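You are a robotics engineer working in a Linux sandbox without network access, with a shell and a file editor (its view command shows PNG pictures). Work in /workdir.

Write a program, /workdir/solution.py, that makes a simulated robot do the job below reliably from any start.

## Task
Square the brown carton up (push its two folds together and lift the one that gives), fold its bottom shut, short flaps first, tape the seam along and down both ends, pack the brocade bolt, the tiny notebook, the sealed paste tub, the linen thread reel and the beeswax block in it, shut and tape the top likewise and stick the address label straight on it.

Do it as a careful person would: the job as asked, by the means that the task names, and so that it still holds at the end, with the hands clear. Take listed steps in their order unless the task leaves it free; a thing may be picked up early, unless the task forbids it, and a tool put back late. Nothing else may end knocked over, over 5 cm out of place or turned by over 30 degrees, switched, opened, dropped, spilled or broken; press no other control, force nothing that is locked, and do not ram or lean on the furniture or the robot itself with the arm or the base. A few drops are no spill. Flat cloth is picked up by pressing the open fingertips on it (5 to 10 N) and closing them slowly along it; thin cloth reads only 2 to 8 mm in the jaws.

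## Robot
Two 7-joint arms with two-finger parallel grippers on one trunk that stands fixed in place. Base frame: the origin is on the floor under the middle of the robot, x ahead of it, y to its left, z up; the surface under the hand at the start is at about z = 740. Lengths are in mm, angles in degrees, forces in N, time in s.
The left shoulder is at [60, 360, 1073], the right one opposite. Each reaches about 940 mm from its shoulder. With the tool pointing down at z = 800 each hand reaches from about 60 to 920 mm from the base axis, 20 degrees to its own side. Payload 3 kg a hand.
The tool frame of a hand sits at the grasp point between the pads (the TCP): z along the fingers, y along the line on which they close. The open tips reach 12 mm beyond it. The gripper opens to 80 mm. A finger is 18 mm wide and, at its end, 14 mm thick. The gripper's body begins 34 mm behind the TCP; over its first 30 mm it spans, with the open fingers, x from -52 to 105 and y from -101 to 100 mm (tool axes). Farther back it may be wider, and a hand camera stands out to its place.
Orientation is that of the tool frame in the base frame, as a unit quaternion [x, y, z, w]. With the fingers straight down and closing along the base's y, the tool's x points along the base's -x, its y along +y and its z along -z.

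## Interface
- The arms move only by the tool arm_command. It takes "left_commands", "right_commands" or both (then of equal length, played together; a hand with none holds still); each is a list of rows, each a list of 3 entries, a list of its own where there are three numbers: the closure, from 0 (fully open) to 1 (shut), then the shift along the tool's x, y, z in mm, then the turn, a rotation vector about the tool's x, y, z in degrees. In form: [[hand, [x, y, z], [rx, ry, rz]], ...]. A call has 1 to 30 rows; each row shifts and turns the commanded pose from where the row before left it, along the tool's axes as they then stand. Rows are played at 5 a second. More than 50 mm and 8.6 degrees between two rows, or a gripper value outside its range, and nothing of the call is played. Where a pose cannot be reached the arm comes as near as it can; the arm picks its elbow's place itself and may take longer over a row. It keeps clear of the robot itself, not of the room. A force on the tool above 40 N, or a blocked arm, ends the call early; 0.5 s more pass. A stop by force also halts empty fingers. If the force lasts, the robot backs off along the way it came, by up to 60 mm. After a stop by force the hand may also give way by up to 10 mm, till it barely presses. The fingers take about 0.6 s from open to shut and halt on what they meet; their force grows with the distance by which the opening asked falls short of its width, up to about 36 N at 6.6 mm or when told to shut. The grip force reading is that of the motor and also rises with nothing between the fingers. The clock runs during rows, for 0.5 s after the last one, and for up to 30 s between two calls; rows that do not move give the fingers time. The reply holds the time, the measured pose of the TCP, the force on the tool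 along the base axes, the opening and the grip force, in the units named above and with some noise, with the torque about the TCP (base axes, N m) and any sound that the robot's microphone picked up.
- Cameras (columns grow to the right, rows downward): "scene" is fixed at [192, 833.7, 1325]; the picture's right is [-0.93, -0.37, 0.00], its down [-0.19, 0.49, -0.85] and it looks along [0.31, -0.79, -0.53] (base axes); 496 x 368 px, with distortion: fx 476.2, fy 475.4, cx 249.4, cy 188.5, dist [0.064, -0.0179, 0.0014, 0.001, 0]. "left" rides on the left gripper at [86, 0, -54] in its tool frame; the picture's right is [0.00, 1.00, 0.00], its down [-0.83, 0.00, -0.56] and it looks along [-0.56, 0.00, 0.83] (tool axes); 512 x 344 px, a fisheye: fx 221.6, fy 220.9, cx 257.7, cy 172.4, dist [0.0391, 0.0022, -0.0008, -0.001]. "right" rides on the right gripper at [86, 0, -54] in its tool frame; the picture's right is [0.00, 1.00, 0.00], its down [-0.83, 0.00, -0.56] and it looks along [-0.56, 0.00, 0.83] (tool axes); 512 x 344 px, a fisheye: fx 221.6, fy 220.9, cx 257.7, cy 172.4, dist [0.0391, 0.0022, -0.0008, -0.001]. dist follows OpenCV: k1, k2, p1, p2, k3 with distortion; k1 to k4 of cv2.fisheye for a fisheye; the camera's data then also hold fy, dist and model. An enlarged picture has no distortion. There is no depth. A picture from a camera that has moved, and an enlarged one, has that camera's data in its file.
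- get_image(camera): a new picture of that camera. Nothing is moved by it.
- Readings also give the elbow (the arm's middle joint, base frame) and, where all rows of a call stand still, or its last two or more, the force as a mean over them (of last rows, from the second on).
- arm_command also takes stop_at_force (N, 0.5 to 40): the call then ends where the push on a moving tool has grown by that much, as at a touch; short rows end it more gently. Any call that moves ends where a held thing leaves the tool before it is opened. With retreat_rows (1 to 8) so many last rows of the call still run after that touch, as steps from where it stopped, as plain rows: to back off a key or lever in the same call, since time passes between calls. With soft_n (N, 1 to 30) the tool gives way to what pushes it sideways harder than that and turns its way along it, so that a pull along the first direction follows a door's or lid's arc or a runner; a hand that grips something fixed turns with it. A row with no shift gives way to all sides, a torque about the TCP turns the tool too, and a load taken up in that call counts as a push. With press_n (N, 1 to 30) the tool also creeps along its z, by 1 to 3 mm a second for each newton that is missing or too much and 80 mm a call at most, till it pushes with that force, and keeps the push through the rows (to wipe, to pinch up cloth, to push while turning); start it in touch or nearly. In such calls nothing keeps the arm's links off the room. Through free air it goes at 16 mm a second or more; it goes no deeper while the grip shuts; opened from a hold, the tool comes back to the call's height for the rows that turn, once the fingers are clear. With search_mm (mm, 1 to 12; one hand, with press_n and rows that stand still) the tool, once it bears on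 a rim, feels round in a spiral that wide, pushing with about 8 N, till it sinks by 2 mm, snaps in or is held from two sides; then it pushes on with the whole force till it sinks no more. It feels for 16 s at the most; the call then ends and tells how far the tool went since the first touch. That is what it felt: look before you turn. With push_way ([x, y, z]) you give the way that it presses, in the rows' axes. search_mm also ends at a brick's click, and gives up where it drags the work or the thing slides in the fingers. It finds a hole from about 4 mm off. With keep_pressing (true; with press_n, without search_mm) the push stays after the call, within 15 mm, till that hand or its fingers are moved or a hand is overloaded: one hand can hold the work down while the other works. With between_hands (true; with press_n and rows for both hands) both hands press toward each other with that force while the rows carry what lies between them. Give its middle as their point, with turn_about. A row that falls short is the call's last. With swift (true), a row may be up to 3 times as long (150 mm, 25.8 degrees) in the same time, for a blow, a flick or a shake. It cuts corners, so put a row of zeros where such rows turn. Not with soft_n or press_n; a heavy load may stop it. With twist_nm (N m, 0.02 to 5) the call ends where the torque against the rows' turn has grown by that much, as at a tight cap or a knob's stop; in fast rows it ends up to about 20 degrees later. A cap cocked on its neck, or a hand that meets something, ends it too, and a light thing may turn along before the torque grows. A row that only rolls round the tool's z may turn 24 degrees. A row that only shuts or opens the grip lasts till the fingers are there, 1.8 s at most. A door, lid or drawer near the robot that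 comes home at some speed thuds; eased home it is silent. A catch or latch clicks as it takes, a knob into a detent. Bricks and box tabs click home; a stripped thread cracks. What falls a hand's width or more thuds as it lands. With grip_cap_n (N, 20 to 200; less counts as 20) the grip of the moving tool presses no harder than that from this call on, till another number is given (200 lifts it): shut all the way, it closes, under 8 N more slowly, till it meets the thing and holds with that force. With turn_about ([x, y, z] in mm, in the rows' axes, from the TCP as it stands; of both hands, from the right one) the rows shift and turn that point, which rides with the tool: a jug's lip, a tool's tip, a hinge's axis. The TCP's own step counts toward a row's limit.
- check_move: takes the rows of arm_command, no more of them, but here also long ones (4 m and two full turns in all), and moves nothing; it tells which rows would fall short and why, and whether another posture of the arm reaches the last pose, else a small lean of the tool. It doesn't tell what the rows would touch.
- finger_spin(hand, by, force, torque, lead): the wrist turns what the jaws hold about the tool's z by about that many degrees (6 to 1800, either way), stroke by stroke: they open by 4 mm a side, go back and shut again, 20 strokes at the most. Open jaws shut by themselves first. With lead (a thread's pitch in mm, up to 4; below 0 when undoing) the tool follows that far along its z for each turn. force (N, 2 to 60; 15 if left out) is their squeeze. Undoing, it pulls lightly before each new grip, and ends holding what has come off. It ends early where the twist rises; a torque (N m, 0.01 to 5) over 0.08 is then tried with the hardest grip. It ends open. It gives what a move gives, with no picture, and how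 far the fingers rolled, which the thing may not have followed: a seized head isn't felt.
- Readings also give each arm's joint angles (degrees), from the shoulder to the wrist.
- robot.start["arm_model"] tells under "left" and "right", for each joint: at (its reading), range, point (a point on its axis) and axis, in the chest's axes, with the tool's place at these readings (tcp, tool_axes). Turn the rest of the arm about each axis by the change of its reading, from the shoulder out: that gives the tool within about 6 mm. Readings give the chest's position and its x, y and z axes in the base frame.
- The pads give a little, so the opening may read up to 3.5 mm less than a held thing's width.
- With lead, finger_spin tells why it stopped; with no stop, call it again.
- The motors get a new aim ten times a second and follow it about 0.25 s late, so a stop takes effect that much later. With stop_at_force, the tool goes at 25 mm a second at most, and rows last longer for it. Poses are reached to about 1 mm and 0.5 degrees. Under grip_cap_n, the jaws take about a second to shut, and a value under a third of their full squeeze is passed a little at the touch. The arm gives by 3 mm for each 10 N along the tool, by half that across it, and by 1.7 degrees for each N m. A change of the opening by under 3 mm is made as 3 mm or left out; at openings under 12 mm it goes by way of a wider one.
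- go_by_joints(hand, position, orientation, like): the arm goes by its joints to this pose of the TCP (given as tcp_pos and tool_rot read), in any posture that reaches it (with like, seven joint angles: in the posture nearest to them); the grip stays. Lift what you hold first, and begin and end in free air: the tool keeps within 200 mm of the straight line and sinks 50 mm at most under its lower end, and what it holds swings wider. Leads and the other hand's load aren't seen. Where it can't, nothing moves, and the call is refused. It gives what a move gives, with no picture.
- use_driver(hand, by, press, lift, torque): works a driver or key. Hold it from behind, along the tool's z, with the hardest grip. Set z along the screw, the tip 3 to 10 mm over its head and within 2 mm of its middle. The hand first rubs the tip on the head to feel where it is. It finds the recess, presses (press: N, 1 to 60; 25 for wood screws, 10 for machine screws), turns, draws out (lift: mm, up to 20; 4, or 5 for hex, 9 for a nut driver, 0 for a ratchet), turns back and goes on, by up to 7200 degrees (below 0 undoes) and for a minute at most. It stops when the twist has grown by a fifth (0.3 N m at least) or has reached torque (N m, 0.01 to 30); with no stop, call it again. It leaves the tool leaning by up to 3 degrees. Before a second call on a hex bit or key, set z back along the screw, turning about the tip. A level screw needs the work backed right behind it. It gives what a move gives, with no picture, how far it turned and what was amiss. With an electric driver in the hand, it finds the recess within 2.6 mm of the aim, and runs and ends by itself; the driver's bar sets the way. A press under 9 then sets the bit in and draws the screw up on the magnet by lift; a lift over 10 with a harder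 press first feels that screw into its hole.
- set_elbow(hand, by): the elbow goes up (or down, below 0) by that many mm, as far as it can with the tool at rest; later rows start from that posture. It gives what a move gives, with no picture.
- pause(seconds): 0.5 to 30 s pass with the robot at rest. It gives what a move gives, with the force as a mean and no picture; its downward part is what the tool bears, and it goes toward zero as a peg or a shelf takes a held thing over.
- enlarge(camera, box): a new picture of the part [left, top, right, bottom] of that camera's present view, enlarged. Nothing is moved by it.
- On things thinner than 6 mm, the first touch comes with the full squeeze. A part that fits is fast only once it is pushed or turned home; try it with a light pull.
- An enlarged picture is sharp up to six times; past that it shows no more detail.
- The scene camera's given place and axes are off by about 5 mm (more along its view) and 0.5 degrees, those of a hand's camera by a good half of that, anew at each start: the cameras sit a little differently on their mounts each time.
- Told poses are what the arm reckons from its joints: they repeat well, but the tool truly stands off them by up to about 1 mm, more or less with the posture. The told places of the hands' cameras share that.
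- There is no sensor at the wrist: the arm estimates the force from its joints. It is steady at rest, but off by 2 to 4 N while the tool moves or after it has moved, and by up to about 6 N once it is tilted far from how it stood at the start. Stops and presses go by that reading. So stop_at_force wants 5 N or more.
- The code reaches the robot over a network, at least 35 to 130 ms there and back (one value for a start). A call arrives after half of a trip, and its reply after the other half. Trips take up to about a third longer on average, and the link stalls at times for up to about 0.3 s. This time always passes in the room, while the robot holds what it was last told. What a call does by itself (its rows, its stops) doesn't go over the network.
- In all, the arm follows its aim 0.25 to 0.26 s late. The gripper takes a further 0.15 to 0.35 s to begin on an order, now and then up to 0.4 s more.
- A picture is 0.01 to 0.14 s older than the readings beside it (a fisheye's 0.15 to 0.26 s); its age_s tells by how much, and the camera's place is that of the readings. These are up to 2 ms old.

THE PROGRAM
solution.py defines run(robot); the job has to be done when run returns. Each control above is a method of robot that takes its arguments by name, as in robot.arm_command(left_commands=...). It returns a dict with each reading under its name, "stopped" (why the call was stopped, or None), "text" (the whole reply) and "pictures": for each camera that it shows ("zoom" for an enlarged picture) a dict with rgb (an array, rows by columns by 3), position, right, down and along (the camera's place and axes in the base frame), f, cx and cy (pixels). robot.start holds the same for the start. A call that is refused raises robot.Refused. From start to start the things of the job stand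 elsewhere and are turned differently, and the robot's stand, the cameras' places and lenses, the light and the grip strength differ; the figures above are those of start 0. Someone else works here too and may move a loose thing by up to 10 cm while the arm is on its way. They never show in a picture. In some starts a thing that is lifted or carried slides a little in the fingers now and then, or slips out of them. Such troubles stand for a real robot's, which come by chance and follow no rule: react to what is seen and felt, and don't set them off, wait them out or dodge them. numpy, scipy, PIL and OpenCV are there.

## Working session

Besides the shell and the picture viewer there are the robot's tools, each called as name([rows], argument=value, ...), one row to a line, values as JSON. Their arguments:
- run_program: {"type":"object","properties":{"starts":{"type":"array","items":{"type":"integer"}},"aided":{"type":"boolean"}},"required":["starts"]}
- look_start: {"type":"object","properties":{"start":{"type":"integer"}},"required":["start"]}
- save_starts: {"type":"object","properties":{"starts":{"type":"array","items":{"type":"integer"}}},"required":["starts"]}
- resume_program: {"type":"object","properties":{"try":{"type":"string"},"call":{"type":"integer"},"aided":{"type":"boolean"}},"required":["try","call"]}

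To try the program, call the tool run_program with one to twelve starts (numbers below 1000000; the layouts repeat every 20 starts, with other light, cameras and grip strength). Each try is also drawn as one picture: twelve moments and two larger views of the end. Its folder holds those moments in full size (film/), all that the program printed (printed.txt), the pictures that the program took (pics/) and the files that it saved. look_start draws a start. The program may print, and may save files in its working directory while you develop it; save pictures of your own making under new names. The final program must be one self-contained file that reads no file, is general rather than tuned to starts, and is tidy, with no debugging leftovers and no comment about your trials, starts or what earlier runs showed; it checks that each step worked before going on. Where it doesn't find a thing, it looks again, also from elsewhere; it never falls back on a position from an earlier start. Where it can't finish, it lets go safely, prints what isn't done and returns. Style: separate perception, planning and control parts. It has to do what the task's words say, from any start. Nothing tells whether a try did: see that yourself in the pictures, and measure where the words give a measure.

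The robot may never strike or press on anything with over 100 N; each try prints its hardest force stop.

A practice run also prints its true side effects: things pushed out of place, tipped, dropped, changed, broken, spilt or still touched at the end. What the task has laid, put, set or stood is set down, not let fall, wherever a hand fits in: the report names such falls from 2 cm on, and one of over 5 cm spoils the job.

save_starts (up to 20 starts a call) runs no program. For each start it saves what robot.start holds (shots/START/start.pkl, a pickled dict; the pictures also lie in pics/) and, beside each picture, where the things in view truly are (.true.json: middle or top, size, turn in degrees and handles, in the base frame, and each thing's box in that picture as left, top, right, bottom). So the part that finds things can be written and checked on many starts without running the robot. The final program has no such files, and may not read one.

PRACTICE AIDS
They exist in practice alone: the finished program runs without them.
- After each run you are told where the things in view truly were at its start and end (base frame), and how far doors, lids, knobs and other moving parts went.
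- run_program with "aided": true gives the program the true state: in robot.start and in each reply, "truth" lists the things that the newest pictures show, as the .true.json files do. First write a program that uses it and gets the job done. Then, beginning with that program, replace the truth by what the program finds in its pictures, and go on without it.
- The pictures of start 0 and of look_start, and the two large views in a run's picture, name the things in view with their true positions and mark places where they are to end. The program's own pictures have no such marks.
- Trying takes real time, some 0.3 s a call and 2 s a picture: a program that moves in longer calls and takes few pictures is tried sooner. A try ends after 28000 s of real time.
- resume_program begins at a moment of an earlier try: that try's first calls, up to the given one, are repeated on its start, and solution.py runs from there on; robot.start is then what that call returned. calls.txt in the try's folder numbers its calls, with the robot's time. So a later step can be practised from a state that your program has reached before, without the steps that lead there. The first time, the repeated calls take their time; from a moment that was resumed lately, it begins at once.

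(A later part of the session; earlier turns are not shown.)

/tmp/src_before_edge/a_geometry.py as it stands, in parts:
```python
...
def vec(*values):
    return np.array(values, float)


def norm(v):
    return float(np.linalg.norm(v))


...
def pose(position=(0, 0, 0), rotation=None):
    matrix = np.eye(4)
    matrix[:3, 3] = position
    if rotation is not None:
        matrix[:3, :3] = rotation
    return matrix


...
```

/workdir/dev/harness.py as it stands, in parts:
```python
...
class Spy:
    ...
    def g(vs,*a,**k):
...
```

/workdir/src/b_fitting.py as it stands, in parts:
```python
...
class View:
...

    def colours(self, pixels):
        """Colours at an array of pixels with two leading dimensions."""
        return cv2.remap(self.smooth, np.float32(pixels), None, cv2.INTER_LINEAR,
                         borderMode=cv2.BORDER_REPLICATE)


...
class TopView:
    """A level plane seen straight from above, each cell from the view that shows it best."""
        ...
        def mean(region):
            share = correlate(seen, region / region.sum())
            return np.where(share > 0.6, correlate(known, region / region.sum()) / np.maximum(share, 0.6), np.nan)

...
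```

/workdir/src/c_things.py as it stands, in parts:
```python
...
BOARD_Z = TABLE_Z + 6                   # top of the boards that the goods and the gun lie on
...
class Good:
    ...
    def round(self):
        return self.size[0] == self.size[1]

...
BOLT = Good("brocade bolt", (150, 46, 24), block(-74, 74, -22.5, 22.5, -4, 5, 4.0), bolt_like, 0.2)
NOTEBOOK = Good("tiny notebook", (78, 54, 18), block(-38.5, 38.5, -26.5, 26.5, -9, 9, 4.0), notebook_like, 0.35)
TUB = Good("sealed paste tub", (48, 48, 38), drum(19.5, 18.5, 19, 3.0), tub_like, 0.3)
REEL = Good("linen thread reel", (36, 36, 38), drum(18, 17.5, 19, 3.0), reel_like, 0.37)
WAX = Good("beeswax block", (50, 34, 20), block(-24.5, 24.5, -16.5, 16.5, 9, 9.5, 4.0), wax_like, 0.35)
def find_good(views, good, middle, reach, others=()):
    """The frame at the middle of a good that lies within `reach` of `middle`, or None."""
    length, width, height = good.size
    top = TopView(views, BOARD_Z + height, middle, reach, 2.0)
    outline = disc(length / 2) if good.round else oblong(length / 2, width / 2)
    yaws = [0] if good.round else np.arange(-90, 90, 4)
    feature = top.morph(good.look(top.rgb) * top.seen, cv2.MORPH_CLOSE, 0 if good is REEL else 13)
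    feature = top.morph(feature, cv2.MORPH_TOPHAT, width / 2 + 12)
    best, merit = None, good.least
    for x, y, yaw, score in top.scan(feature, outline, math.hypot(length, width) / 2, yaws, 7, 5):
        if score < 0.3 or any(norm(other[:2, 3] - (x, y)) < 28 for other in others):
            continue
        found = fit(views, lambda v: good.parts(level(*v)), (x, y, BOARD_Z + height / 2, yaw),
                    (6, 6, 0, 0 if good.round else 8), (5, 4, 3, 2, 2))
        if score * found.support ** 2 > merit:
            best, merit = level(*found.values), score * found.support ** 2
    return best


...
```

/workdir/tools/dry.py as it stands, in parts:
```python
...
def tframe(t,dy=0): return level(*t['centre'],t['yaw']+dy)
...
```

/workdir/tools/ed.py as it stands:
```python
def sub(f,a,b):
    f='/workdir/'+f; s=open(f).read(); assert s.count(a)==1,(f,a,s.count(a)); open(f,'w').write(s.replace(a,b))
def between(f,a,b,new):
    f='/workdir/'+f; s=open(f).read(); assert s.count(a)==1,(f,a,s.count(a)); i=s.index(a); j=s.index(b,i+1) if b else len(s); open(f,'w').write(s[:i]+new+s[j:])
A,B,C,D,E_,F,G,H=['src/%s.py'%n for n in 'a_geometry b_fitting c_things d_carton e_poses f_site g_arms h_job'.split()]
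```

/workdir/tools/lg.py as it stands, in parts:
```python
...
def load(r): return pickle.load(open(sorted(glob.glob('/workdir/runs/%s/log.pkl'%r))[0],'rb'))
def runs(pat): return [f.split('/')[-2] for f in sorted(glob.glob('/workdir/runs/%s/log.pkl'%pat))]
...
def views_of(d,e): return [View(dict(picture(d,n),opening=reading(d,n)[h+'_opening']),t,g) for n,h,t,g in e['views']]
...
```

View /tmp/m.png

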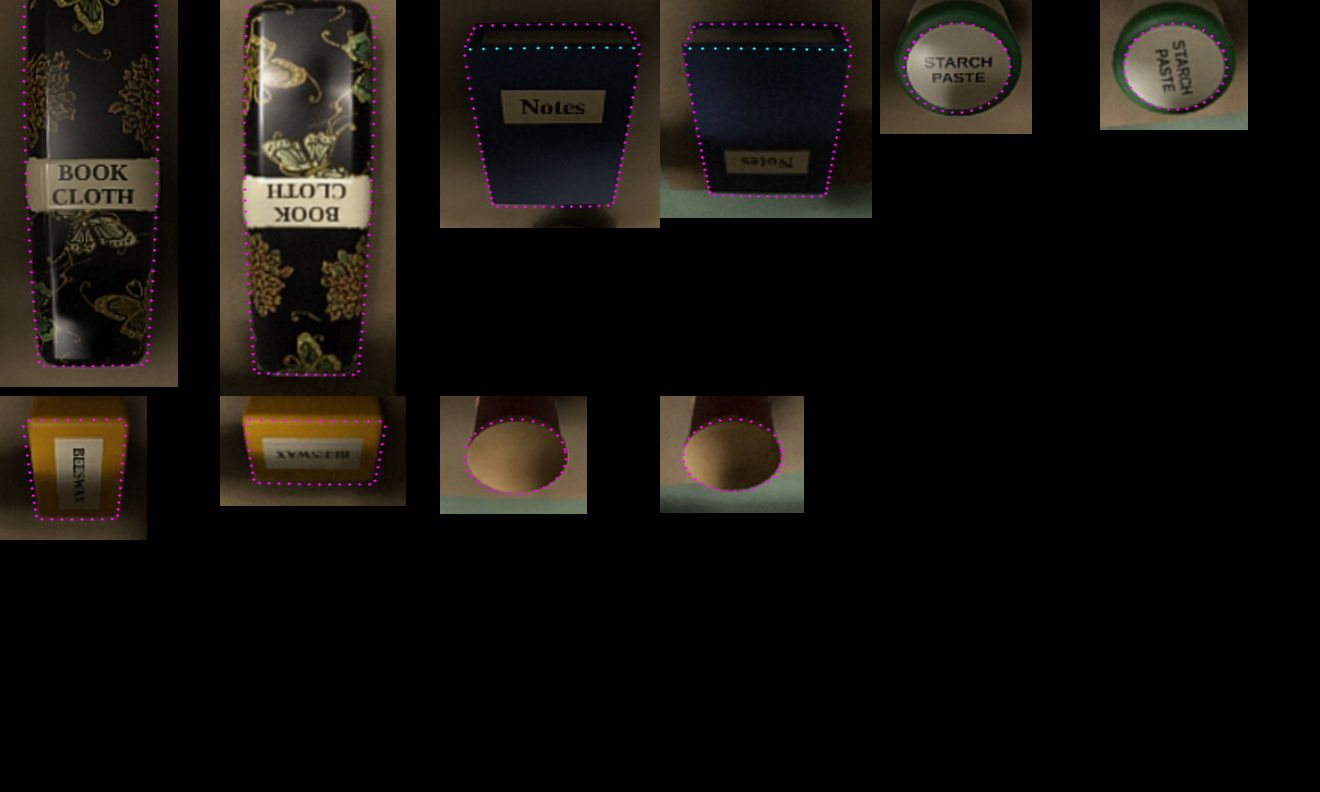

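```bash
cd /workdir; cat > /tmp/e3.py <<'EOF'
exec(open('/workdir/tools/ed.py').read())
sub(B,"    def colours(self, pixels):",'''    def evened(self, point, pixel=1.3, brightness=95):
        """This view with pixels at least that many mm wide at the point, and the light there made even."""
        view, scale = copy.copy(self), min(1, norm(point - self.pose[:3, 3]) / self.focal[0] / pixel)
        view.focal, view.centre = self.focal * scale, (self.centre + 0.5) * scale - 0.5
        rgb = cv2.resize(self.rgb, None, fx=scale, fy=scale, interpolation=cv2.INTER_AREA)
        light = cv2.medianBlur(np.uint8(np.clip(rgb.mean(-1), 10, 255)), 91)
        view.rgb = rgb * brightness / cv2.GaussianBlur(np.float32(light), (0, 0), 10)[..., None]
        view.smooth = cv2.GaussianBlur(view.rgb, (0, 0), 0.6)
        return view

    def colours(self, pixels):''')
sub(C,"    top = TopView(views, BOARD_Z + height, middle, reach, 2.0)\n","    views = [view.evened(vec(*middle, BOARD_Z)) for view in views]\n    top = TopView(views, BOARD_Z + height, middle, reach, 2.0)\n")
EOF
python3 /tmp/e3.py
cat > tools/goods.py <<'EOF'
exec(open('/workdir/tools/lg.py').read())
G={g.name:g for g in (BOLT,NOTEBOOK,TUB,WAX,REEL)}
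import os
def samples():
    S={}
    for r in runs('05[368]_*')+runs('0[6-9]*'):
        d=load(r)
        for e in d['log']:
            if e['kind']=='thing' and e['name'] in G and e['true'] and len(e['views'])==1:
                S.setdefault((e['name'],e['args'][2][0]<200),[]).append((r,e['n'],views_of(d,e)[0],tframe(e['true'],0 if 'wax' in e['name'] else 90),e['args'][1],e['args'][2]))
    return S
def cands(views,good,middle,reach):
    out=[]; _fit=globals()['fit']; _scan=TopView.scan; sc=[]
    def scan(*a,**k): r=_scan(*a,**k); sc.extend(x for x in r if x[3]>=.3); return r
    def f(*a,**k): r=_fit(*a,**k); out.append(r); return r
    globals()['fit']=f; TopView.scan=scan
    try: find_good(views,good,middle,reach)
    finally: globals()['fit']=_fit; TopView.scan=_scan
    return [(r.values,s[3],r.support) for r,s in zip(out,sc)]
if __name__=='__main__':
  for (name,close),L in sorted(samples().items()):
    if len(sys.argv)>1 and not any(a in name for a in sys.argv[1:]): continue
    tr=[];fa=[];er=[]
    for r,n,v,T,mid,reach in L:
        c=[(norm(x[:2]-T[:2,3]),s*u*u) for x,s,u in cands([v],G[name],mid,reach)]
        t=max([(m,e) for e,m in c if e<9] or [(0,99)]); tr.append(t[0]); er.append(t[1]); fa.append(max([m for e,m in c if e>=9] or [0]))
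    i=np.argsort(tr)[:3]
    print('%-18s'%name,'close' if close else 'wide ',len(L),'true',['%.2f %s#%d'%(tr[k],L[k][0][:3]+L[k][0][9:],L[k][1]) for k in i],'false',np.round(sorted(fa)[-3:],2).tolist(),'err',np.round(sorted(er)[-3:],1).tolist(),'lost',sum(f>t for f,t in zip(fa,tr)))
EOF
python3 tools/goods.py
```

```text
beeswax block      wide  16 true ['0.74 0569#17', '0.77 05815#17', '0.78 05818#17'] false [0.24, 0.27, 0.27] err [2.3, 2.4, 2.7] lost 0
beeswax block      close 7 true ['0.65 05612#172', '0.69 0567#171', '0.77 0561#176'] false [0.0, 0.0, 0.14] err [1.4, 1.5, 2.5] lost 0
brocade bolt       wide  16 true ['0.19 05815#17', '0.30 05810#17', '0.36 05818#17'] false [0.21, 0.22, 0.23] err [4.0, 7.1, 7.9] lost 0
brocade bolt       close 8 true ['0.00 05612#139', '0.28 0538#133', '0.30 0567#138'] false [0.15, 0.18, 0.23] err [0.8, 1.1, 99.0] lost 1
linen thread reel  wide  16 true ['0.40 0538#17', '0.56 0567#17', '0.66 05311#17'] false [0.3, 0.37, 0.55] err [1.7, 1.7, 2.1] lost 0
linen thread reel  close 7 true ['0.00 05614#182', '0.51 05612#183', '0.56 0567#182'] false [0.04, 0.05, 0.05] err [1.2, 2.2, 99.0] lost 1
sealed paste tub   wide  18 true ['0.00 0561#163', '0.75 0538#17', '0.75 0564#17'] false [0.14, 0.16, 0.35] err [1.3, 1.4, 99.0] lost 1
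sealed paste tub   close 9 true ['0.32 0561#161', '0.40 0561#165', '0.42 05612#161'] false [0.08, 0.12, 0.12] err [1.4, 2.3, 2.3] lost 0
tiny notebook      wide  16 true ['0.64 05314#17', '0.67 05614#17', '0.67 05813#17'] false [0.26, 0.3, 0.3] err [2.4, 2.7, 2.7] lost 0
tiny notebook      close 9 true ['0.66 0530#142', '0.67 0567#149', '0.79 0561#150'] false [0.0, 0.06, 0.1] err [1.4, 1.6, 1.8] lost 0
```

```bash
cd /workdir; ls; wc src/*; cat build.py
```

```text
__pycache__
build.py
dev
mk.sh
pics
runs
shots
solution.py
src
start0
tools
  136   452  3618 src/a_geometry.py
  352  2207 18152 src/b_fitting.py
  241  1479 10618 src/c_things.py
  119   642  5627 src/d_carton.py
  260  1753 11797 src/e_poses.py
   97   686  5073 src/f_site.py
  186  1035  9242 src/g_arms.py
  481  2630 26165 src/h_job.py
 1872 10884 90292 total
#!/usr/bin/env python3
"""./build.py final | [nocheat] [noextra] [only=N] [resume=RUNDIR:STEP] [x=dev/exp.py]"""
import sys,glob,pickle,base64,zlib
a=sys.argv[1:]; o=dict(x.split('=') for x in a if '=' in x)
src=''.join(open(f).read() for f in sorted(glob.glob('/workdir/src/*.py')))
if 'final' not in a:
    h=open('/workdir/dev/harness.py').read(); R=None
    if 'resume' in o:
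        d,i=o['resume'].split(':'); d=glob.glob('/workdir/runs/'+d+'*')[0]; n,b=pickle.load(open(d+'/log.pkl','rb'))['states'][int(i)]
        R=(n,int(i),base64.b85encode(zlib.compress(b)).decode()); print('resume',d.split('/')[-1],'call',n)
    h=h.replace('CHEAT=True; RESUME=None; ONLY=None; EXTRA=True#OPT','CHEAT=%r; RESUME=%r; ONLY=%s; EXTRA=%r'%('nocheat' not in a,R,o.get('only'),'noextra' not in a))
    src+=open('/workdir/dev/truth.py').read()+h+(open(o['x']).read() if 'x' in o else '')
compile(src,'solution.py','exec'); open('/workdir/solution.py','w').write(src)
```

```bash
cd /workdir; cat src/a_geometry.py src/b_fitting.py
```

```text
"""Square up a flat carton, tape its bottom, pack five goods, tape its top and label it.

The file has four parts:
  geometry    vectors, rotations and poses (4 x 4 matrices; mm and degrees)
  perception  shape models of the things, fitted to the edges in the hand cameras' pictures
  planning    where the carton is to stand, and the hand poses of each step
  control     arm motions, and the steps of the job with their checks
"""
import copy
import math
from contextlib import suppress
from dataclasses import dataclass, field, replace
from functools import lru_cache, partial

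import cv2
import numpy as np
from scipy.ndimage import median_filter, minimum_filter1d
from scipy.spatial.transform import Rotation

# =============================================================================
# Geometry
# =============================================================================


def vec(*values):
    return np.array(values, float)


def norm(v):
    return float(np.linalg.norm(v))


def unit(v):
    v = np.asarray(v, float)
    return v / (np.linalg.norm(v, axis=-1, keepdims=True) + 1e-12)


def sind(angle):
    return math.sin(math.radians(angle))


def cosd(angle):
    return math.cos(math.radians(angle))


def wrap(angle, middle=0.0, period=360.0):
    """The equivalent angle that is nearest to `middle`."""
    return (angle - middle + period / 2) % period - period / 2 + middle


def rx(angle):
    c, s = cosd(angle), sind(angle)
    return np.array([[1, 0, 0], [0, c, -s], [0, s, c]])


def ry(angle):
    c, s = cosd(angle), sind(angle)
    return np.array([[c, 0, s], [0, 1, 0], [-s, 0, c]])


def rz(angle):
    c, s = cosd(angle), sind(angle)
    return np.array([[c, -s, 0], [s, c, 0], [0, 0, 1]])


def from_rotvec(degrees):
    return Rotation.from_rotvec(np.radians(degrees)).as_matrix()


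def to_rotvec(rotation):
    return np.degrees(Rotation.from_matrix(rotation).as_rotvec())


def axes(z, x=None, y=None):
    """The rotation with this z axis, and with its x (or y) axis as near as can be to the given one."""
    z = unit(z)
    if x is None:
        x = np.cross(y, z)
    x = unit(np.asarray(x, float) - z * np.dot(x, z))
    return np.column_stack([x, np.cross(z, x), z])


def pose(position=(0, 0, 0), rotation=None):
    matrix = np.eye(4)
    matrix[:3, 3] = position
    if rotation is not None:
        matrix[:3, :3] = rotation
    return matrix


def turned(rotation):
    return pose(rotation=rotation)


def inverse(matrix):
    back = matrix[:3, :3].T
    return pose(-back @ matrix[:3, 3], back)


def apply(matrix, points):
    return np.asarray(points, float) @ matrix[:3, :3].T + matrix[:3, 3]


def raised(matrix, height):
    return pose((0, 0, height)) @ matrix


def yaw_of(matrix):
    return math.degrees(math.atan2(matrix[1, 0], matrix[0, 0]))


def put(frame, position, rotation, point=(0, 0, 0)):
    """The pose that has its own `point` at `position` and this rotation, both given in `frame`."""
    return frame @ pose(np.asarray(position, float) - rotation @ np.asarray(point, float), rotation)


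def blend(first, second, share):
    turn = to_rotvec(first[:3, :3].T @ second[:3, :3])
    return pose(first[:3, 3] + (second[:3, 3] - first[:3, 3]) * share,
                first[:3, :3] @ from_rotvec(turn * share))


def gap(first, second):
    """Distance and angle between two poses."""
    return norm(second[:3, 3] - first[:3, 3]), norm(to_rotvec(first[:3, :3].T @ second[:3, :3]))


class Trouble(Exception):
    """A step did not go as it should."""


def require(condition, complaint):
    if not condition:
        raise Trouble(complaint)


# =============================================================================
# Perception: pictures, solid shapes, and fitting the one to the other
# =============================================================================

TABLE_Z = 740.0
TABLE_GREEN = vec(0.98, 1.11, 0.91)     # the table top's colour at unit brightness


class View:
    """A picture together with the camera that took it."""

    def __init__(self, picture, trim=None, gains=None):
        given = np.column_stack([picture["right"], picture["down"], picture["along"]])
        self.told = pose(picture["position"], Rotation.from_matrix(given).as_matrix())
        self.pose = self.told if trim is None else self.told @ trim
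        self.focal = vec(picture["f"], picture.get("fy", picture["f"]))
        self.centre = vec(picture["cx"], picture["cy"])
        self.fisheye = picture["dist"] if picture.get("model") == "fisheye" else None
        self.between_fingers = picture.get("opening", 0) / 215
        self.rgb = np.asarray(picture["rgb"], np.float32)
        if gains is not None:
            self.rgb = self.rgb * np.float32(gains)
        self.smooth = cv2.GaussianBlur(self.rgb, (0, 0), 0.6)

    def project(self, points, camera=None):
        local = apply(inverse(self.pose if camera is None else camera), points)
        if self.fisheye is None:
            return local[..., :2] / np.maximum(local[..., 2:], 1.0) * self.focal + self.centre
        radius = np.hypot(local[..., 0], local[..., 1]) + 1e-9
        angle = np.arctan2(radius, local[..., 2])
        k, square = self.fisheye, angle * angle
        bent = angle * (1 + square * (k[0] + square * (k[1] + square * (k[2] + square * k[3]))))
        return local[..., :2] * (bent / radius)[..., None] * self.focal + self.centre

    def shows(self, pixels):
        """Whether these pixels lie in the picture and clear of the camera's own hand."""
        rows, columns = self.rgb.shape[:2]
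        u, v = pixels[..., 0], pixels[..., 1]
        inside = (u > 3) & (u < columns - 4) & (v > 3) & (v < rows - 4)
        if self.fisheye is None:
            return inside
        a, b = np.moveaxis((pixels - self.centre) / self.focal, -1, 0)
        return inside & (np.hypot(a, b) < 1.1) & (b < np.where(np.abs(a) < self.between_fingers, 0.62, 0.26))

    def showing(self, feature):
        """This view with a feature of its colours, from 0 to 1, in place of the colours."""
        view = copy.copy(self)
        view.smooth = np.dstack([np.float32(100 * feature(self.smooth))] * 3)
        return view

    def evened(self, point, pixel=1.3, brightness=95):
        """This view with pixels at least that many mm wide at the point, and the light there made even."""
        view, scale = copy.copy(self), min(1, norm(point - self.pose[:3, 3]) / self.focal[0] / pixel)
        view.focal, view.centre = self.focal * scale, (self.centre + 0.5) * scale - 0.5
        rgb = cv2.resize(self.rgb, None, fx=scale, fy=scale, interpolation=cv2.INTER_AREA)
        light = cv2.medianBlur(np.uint8(np.clip(rgb.mean(-1), 10, 255)), 91)
        view.rgb = rgb * brightness / cv2.GaussianBlur(np.float32(light), (0, 0), 10)[..., None]
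        view.smooth = cv2.GaussianBlur(view.rgb, (0, 0), 0.6)
        return view

    def colours(self, pixels):
        """Colours at an array of pixels with two leading dimensions."""
        return cv2.remap(self.smooth, np.float32(pixels), None, cv2.INTER_LINEAR,
                         borderMode=cv2.BORDER_REPLICATE)


def brownness(rgb):
    """About 0.02 on the table, 0.15 on the boards and 0.22 on the carton, in light and in shade."""
    return (rgb[..., 0] - rgb[..., 2]) / (rgb.sum(-1) + 12)


def greenness(rgb):
    return (rgb[..., 1] - rgb[..., 0]) / (rgb.sum(-1) + 12)


def likeness(rgb, green, brown, green_spread, brown_spread):
    """From 0 to 1: how near the colours are to this greenness and brownness."""
    return np.exp(-((greenness(rgb) - green) / green_spread) ** 2 - ((brownness(rgb) - brown) / brown_spread) ** 2)


def step_strength(before, after):
    """How strongly two colours differ, whatever the light; hue counts more than brightness."""
    change = (after - before) / ((after + before).mean(-1, keepdims=True) / 2 + 25)
    bright = change.mean(-1, keepdims=True)
    return np.sqrt(bright[..., 0] ** 2 + 3 * ((change - bright) ** 2).sum(-1))


class Prism:
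    """A convex solid: a counter-clockwise outline, drawn out along z."""

    def __init__(self, outline, bottom, top, spacing=8.0):
        outline = np.asarray(outline, float)
        side = np.roll(outline, -1, 0) - outline
        outward = unit(np.column_stack([side[:, 1], -side[:, 0]]))
        count = len(outline)
        self.normals = np.vstack([np.column_stack([outward, np.zeros(count)]), [[0, 0, -1], [0, 0, 1]]])
        self.offsets = np.concatenate([(outward * outline).sum(1), [-bottom, top]])
        points, tangents, faces = [], [], []
        for i in range(count):
            here, there = outline[i], outline[(i + 1) % count]
            for start, end, pair in ((vec(*here, bottom), vec(*there, bottom), (i, count)),
                                     (vec(*here, top), vec(*there, top), (i, count + 1)),
                                     (vec(*here, bottom), vec(*here, top), (i, (i - 1) % count))):
                length = norm(end - start)
                steps = round(length / spacing) if length < 4 else max(1, round(length / spacing))
                for k in range(steps):
                    points.append(start + (end - start) * (k + 0.5) / steps)
                    tangents.append((end - start) / length)
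                    faces.append(pair)
        self.points, self.tangents, self.faces = np.array(points), np.array(tangents), np.array(faces)
        self.sharp = (self.normals[self.faces[:, 0]] * self.normals[self.faces[:, 1]]).sum(1) < 0.6

    def edges_seen(self, eye):
        """Which edge points lie on the outline or on a sharp edge that faces the eye."""
        front = (self.normals @ eye > self.offsets)[self.faces]
        return (front[:, 0] != front[:, 1]) | (front[:, 0] & self.sharp)

    def cast(self, eye, rays):
        """Distance to the solid along each ray (inf for a miss) and the normal met there."""
        slope = rays @ self.normals.T
        reach = (self.offsets - self.normals @ eye) / np.where(np.abs(slope) < 1e-9, 1e-9, slope)
        enter = np.where(slope < -1e-9, reach, -np.inf)
        leave = np.where(slope < -1e-9, np.inf, reach).min(1)
        first = enter.max(1)
        return np.where((first < leave) & (first > 0), first, np.inf), self.normals[enter.argmax(1)]


@lru_cache(maxsize=None)
def block(x0, x1, y0, y1, z0, z1, spacing=8.0):
    return Prism([(x0, y0), (x1, y0), (x1, y1), (x0, y1)], z0, z1, spacing)


@lru_cache(maxsize=None)
def drum(radius, z0, z1, spacing=8.0):
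    angles = np.linspace(0, 2 * np.pi, 32, endpoint=False)
    return Prism(np.column_stack([np.cos(angles), np.sin(angles)]) * radius * 1.003, z0, z1, spacing)


def cast(parts, eye, targets):
    """Distance and surface normal where the rays from the eye to the targets first meet a part."""
    rays = unit(targets - eye)
    nearest, normal = np.full(len(rays), np.inf), np.zeros_like(rays)
    for shape, frame in parts:
        distance, local = shape.cast(apply(inverse(frame), eye), rays @ frame[:3, :3])
        nearer = distance < nearest
        nearest[nearer], normal[nearer] = distance[nearer], local[nearer] @ frame[:3, :3].T
    return nearest, normal


class Edges:
    """The points on a model's edges that a view should show. A model is a list of (shape, frame)."""

    def __init__(self, view, parts, hiding=()):
        self.view = view
        eye = view.pose[:3, 3]
        seen = [shape.edges_seen(apply(inverse(frame), eye)) for shape, frame in parts]
        self.part = np.concatenate([np.full(mask.sum(), i) for i, mask in enumerate(seen)])
        self.local = np.vstack([shape.points[mask] for (shape, _), mask in zip(parts, seen)])
        tangent = np.vstack([shape.tangents[mask] @ frame[:3, :3].T
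                             for (shape, frame), mask in zip(parts, seen)])
        points = self.points(parts)
        distance = np.linalg.norm(points - eye, axis=1)
        across = np.cross(tangent, unit(points - eye))
        steep = np.linalg.norm(across, axis=1) > 0.25
        across = unit(across) * (distance / view.focal[0])[:, None]
        probes = np.vstack([points + across * pixels for pixels in (-3, -0.3, 0.3, 3)])
        depth, normal = cast(parts, eye, probes)
        depth, normal = depth.reshape(4, -1), normal.reshape(4, -1, 3)
        hit = np.isfinite(depth)
        depth = np.minimum(depth, 1e4)

        def differ(i, j, step):
            return ((normal[i] * normal[j]).sum(1) < 0.9) | (np.abs(depth[i] - depth[j]) > step)

        outer = (hit[0] == hit[1]) & (hit[2] == hit[3]) & (hit[1] != hit[2])
        inner = hit.all(0) & differ(1, 2, 8) & differ(0, 3, 40)
        unhidden = np.minimum(depth[1], depth[2]) > distance - 3
        if hiding:
            unhidden &= cast(hiding, eye, points)[0] > distance - 3
        pixels = view.project(points)
        keep = (outer | inner) & steep & unhidden & view.shows(pixels)
        across = np.where(hit[2][:, None], -across, across)
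        along = unit(view.project(points + tangent) - pixels)
        sideways = np.column_stack([-along[:, 1], along[:, 0]])
        sideways *= np.sign(((view.project(points + across) - pixels) * sideways).sum(1))[:, None]
        self.part, self.local, self.outer = self.part[keep], self.local[keep], outer[keep]
        self.outward = sideways[keep]

    def points(self, parts):
        frames = np.array([frame for _, frame in parts])[self.part]
        return np.einsum("nij,nj->ni", frames[:, :3, :3], self.local) + frames[:, :3, 3]

    def search(self, pixels, reach, brown=False):
        """Offset (px, outward) and strength of the picture's nearest clear edge at each point."""
        if not len(pixels):
            return np.zeros(0), np.zeros(0)
        along = self.outward[:, None, ::-1] * vec(-1, 1)

        def colours_at(offsets):
            line = pixels[:, None] + self.outward[:, None] * offsets[..., None]
            return sum(self.view.colours(line + along * k) for k in (-1.5, 0, 1.5)) / 3

        steps = np.arange(-reach - 1.5, reach + 1.6, 0.5)
        colour = colours_at(steps)
        strength = step_strength(colour[:, :-4], colour[:, 4:])
        if brown:
            fall = brownness(colour[:, :-4]) - brownness(colour[:, 4:])
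            strength = np.where(self.outer[:, None], strength * np.clip(0.3 + fall / 0.06, 0, 1), strength)
        low, mid, high = strength[:, :-2], strength[:, 1:-1], strength[:, 2:]
        offsets = steps[3:-3]
        merit = np.where((mid >= low) & (mid > high), np.minimum(mid, 0.6) ** 0.7, 0)
        merit = merit * np.exp(-0.7 * (offsets / reach) ** 2)
        best = np.arange(len(pixels)), merit.argmax(1)
        near = offsets[best[1]][:, None] + np.arange(-2.5, 2.6, 0.5)
        colour = colours_at(near)
        change = unit(colour[:, -2:].mean(1) - colour[:, :2].mean(1))[:, None]
        slope = np.maximum((np.diff(colour, axis=1) * change).sum(-1), 0) ** 2 + 1e-6
        return (slope * (near[:, 1:] - 0.25)).sum(1) / slope.sum(1), np.where(merit[best] > 0, mid[best], 0)


@dataclass
class Fit:
    values: np.ndarray
    support: float      # share of the model's outline that the pictures bear out
    count: int          # number of outline points in view


def fit(views, model, start, spread, reaches=(7, 5, 3, 2, 2), hiding=(), brown=False, cameras=None):
    """Move the model's values from `start` until its edges lie on those of the pictures.

    `model(values)` gives the parts, `spread` says how far each value is expected to be off, and
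    `cameras(values)`, if given, yields a camera pose for each view, so that those are fitted too.
    """
    start, spread = np.asarray(start, float), np.asarray(spread, float)
    values, free = start.copy(), np.flatnonzero(spread > 0)
    support, count = 0.0, 0

    def pixels_of(edges, trial):
        parts = model(trial)
        poses = cameras(trial) if cameras else [None] * len(edges)
        return [e.view.project(e.points(parts), camera) for e, camera in zip(edges, poses)]

    for reach in reaches:
        parts = model(values)
        edges = [Edges(view, parts, hiding) for view in views]
        pixels = pixels_of(edges, values)
        found = [e.search(p, reach, brown) for e, p in zip(edges, pixels)]
        offset, strength = (np.concatenate(column) for column in zip(*found))
        outer = np.concatenate([e.outer for e in edges])
        if outer.sum() < 8:
            return Fit(values, 0.0, int(outer.sum()))
        outward, flat = np.vstack([e.outward for e in edges]), np.vstack(pixels)
        slopes = np.zeros((len(offset), len(free)))
        for column, i in enumerate(free):
            trial = values.copy()
            trial[i] += 0.05
            slopes[:, column] = ((np.vstack(pixels_of(edges, trial)) - flat) * outward).sum(1) / 0.05
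        trust = np.clip((strength - 0.03) / 0.15, 0, 1) * np.where(outer, 1.0, 0.35)
        stiffness, step = 4.0 / spread[free] ** 2, np.zeros(len(free))
        for scale in np.geomspace(reach, max(0.5, reach / 4), 6):
            weight = trust / (1 + ((offset - slopes @ step) / scale) ** 2) ** 2
            step = np.linalg.solve(slopes.T @ (slopes * weight[:, None]) + np.diag(stiffness),
                                   slopes.T @ (weight * offset) + stiffness * (start - values)[free])
        values[free] += step
        borne_out = (np.abs(offset - slopes @ step) < 1.0) & (strength > 0.08)
        support, count = float(borne_out[outer].mean()), int(outer.sum())
    return Fit(values, support, count)


class TopView:
    """A level plane seen straight from above, each cell from the view that shows it best."""

    def __init__(self, views, height, middle=(650, 0), reach=(480, 720), cell=3.0):
        self.cell, self.corner = cell, vec(*middle[:2]) - reach
        x, y = np.meshgrid(*(self.corner[i] + np.arange(0, 2 * reach[i], cell) for i in (0, 1)), indexing="ij")
        self.points = np.stack([x, y, np.full_like(x, height)], -1)
        self.rgb, best = np.zeros(self.points.shape, np.float32), np.zeros(x.shape)
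        for view in views:
            pixels = view.project(self.points)
            away = view.pose[:3, 3] - self.points
            detail = view.shows(pixels) * away[..., 2] * view.focal[0] ** 2 / np.linalg.norm(away, axis=-1) ** 3
            better = detail > best
            self.rgb[better], best[better] = view.colours(pixels)[better], detail[better]
        self.seen = best > 0

    def morph(self, layer, operation, radius):
        size = 2 * round(radius / self.cell) + 1
        return cv2.morphologyEx(np.float32(layer), operation, cv2.getStructuringElement(cv2.MORPH_ELLIPSE, (size, size)))

    def edge_directions(self):
        """The clearness of the edge at each cell, times the cosine and sine of twice its direction."""
        light = cv2.GaussianBlur(self.rgb.mean(-1), (0, 0), 2)[..., None] + 25
        whole = cv2.erode(np.uint8(self.seen), np.ones((3, 3), np.uint8))[..., None]
        dx, dy = (2 * np.gradient(self.rgb, axis=i) / light * whole for i in (0, 1))
        dx, dy = (2 * d - 1.5 * d.mean(-1, keepdims=True) for d in (dx, dy))
        cosine, sine = (dx * dx - dy * dy).sum(-1), 2 * (dx * dy).sum(-1)
        scale = np.hypot(cosine, sine) + 0.01
        return np.float32(cosine / scale), np.float32(sine / scale)

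    def scan(self, feature, outline, radius, yaws, band=9.0, count=1):
        """The (x, y, yaw, score) at which a shape fits best, from 0 to about 1.

        Half of the score is for `feature` being higher inside the outline than around it, half for
        edges along it. `outline(x, y)` is the signed distance from the shape, within `radius` of its origin.
        """
        cells = math.ceil((radius + band) / self.cell)
        x, y = np.mgrid[-cells:cells + 1, -cells:cells + 1] * self.cell
        seen = np.float32(self.seen)
        known = np.float32(feature) * seen
        cosine, sine = self.edge_directions()

        def correlate(layer, kernel):
            return cv2.filter2D(layer, -1, np.float32(kernel), borderType=cv2.BORDER_CONSTANT)

        def mean(region):
            share = correlate(seen, region / region.sum())
            return np.where(share > 0.6, correlate(known, region / region.sum()) / np.maximum(share, 0.6), np.nan)

        scores = []
        for yaw in yaws:
            distance = outline(x * cosd(yaw) + y * sind(yaw), y * cosd(yaw) - x * sind(yaw))
            contrast = mean((distance < 0) & (distance > -2 * band)) - mean((distance > 0) & (distance < band))
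            rim = np.clip(1 - np.abs(distance) / (1.2 * self.cell), 0, 1)
            twice = 2 * np.arctan2(*np.gradient(distance)[::-1])
            edges = (correlate(cosine, rim * np.cos(twice)) + correlate(sine, rim * np.sin(twice))) / rim.sum()
            scores.append((contrast + edges) / 2)
        scores = np.nan_to_num(np.array(scores), nan=-1.0)
        best, found = scores.max(0), []
        for _ in range(count):
            i, j = np.unravel_index(best.argmax(), best.shape)
            found.append((*self.points[i, j, :2], yaws[scores[:, i, j].argmax()], float(best[i, j])))
            best[np.linalg.norm(self.points - self.points[i, j], axis=-1) < min(radius, 40)] = -1.0
        return found


def oblong(half_x, half_y, x0=0.0, y0=0.0):
    return lambda x, y: np.maximum(np.abs(x - x0) - half_x, np.abs(y - y0) - half_y)


def disc(radius, x0=0.0, y0=0.0):
    return lambda x, y: np.hypot(x - x0, y - y0) - radius


def colour_gains(view):
    """Factors for red, green and blue that give the table its usual colour and a brightness of 100."""
    top = TopView([view], TABLE_Z, cell=6.0)
    colours = top.rgb[top.seen]
    green = greenness(colours)
    table = np.median(colours[green > np.percentile(green, 92) - 0.025], 0)
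    return 100 * TABLE_GREEN / table
```

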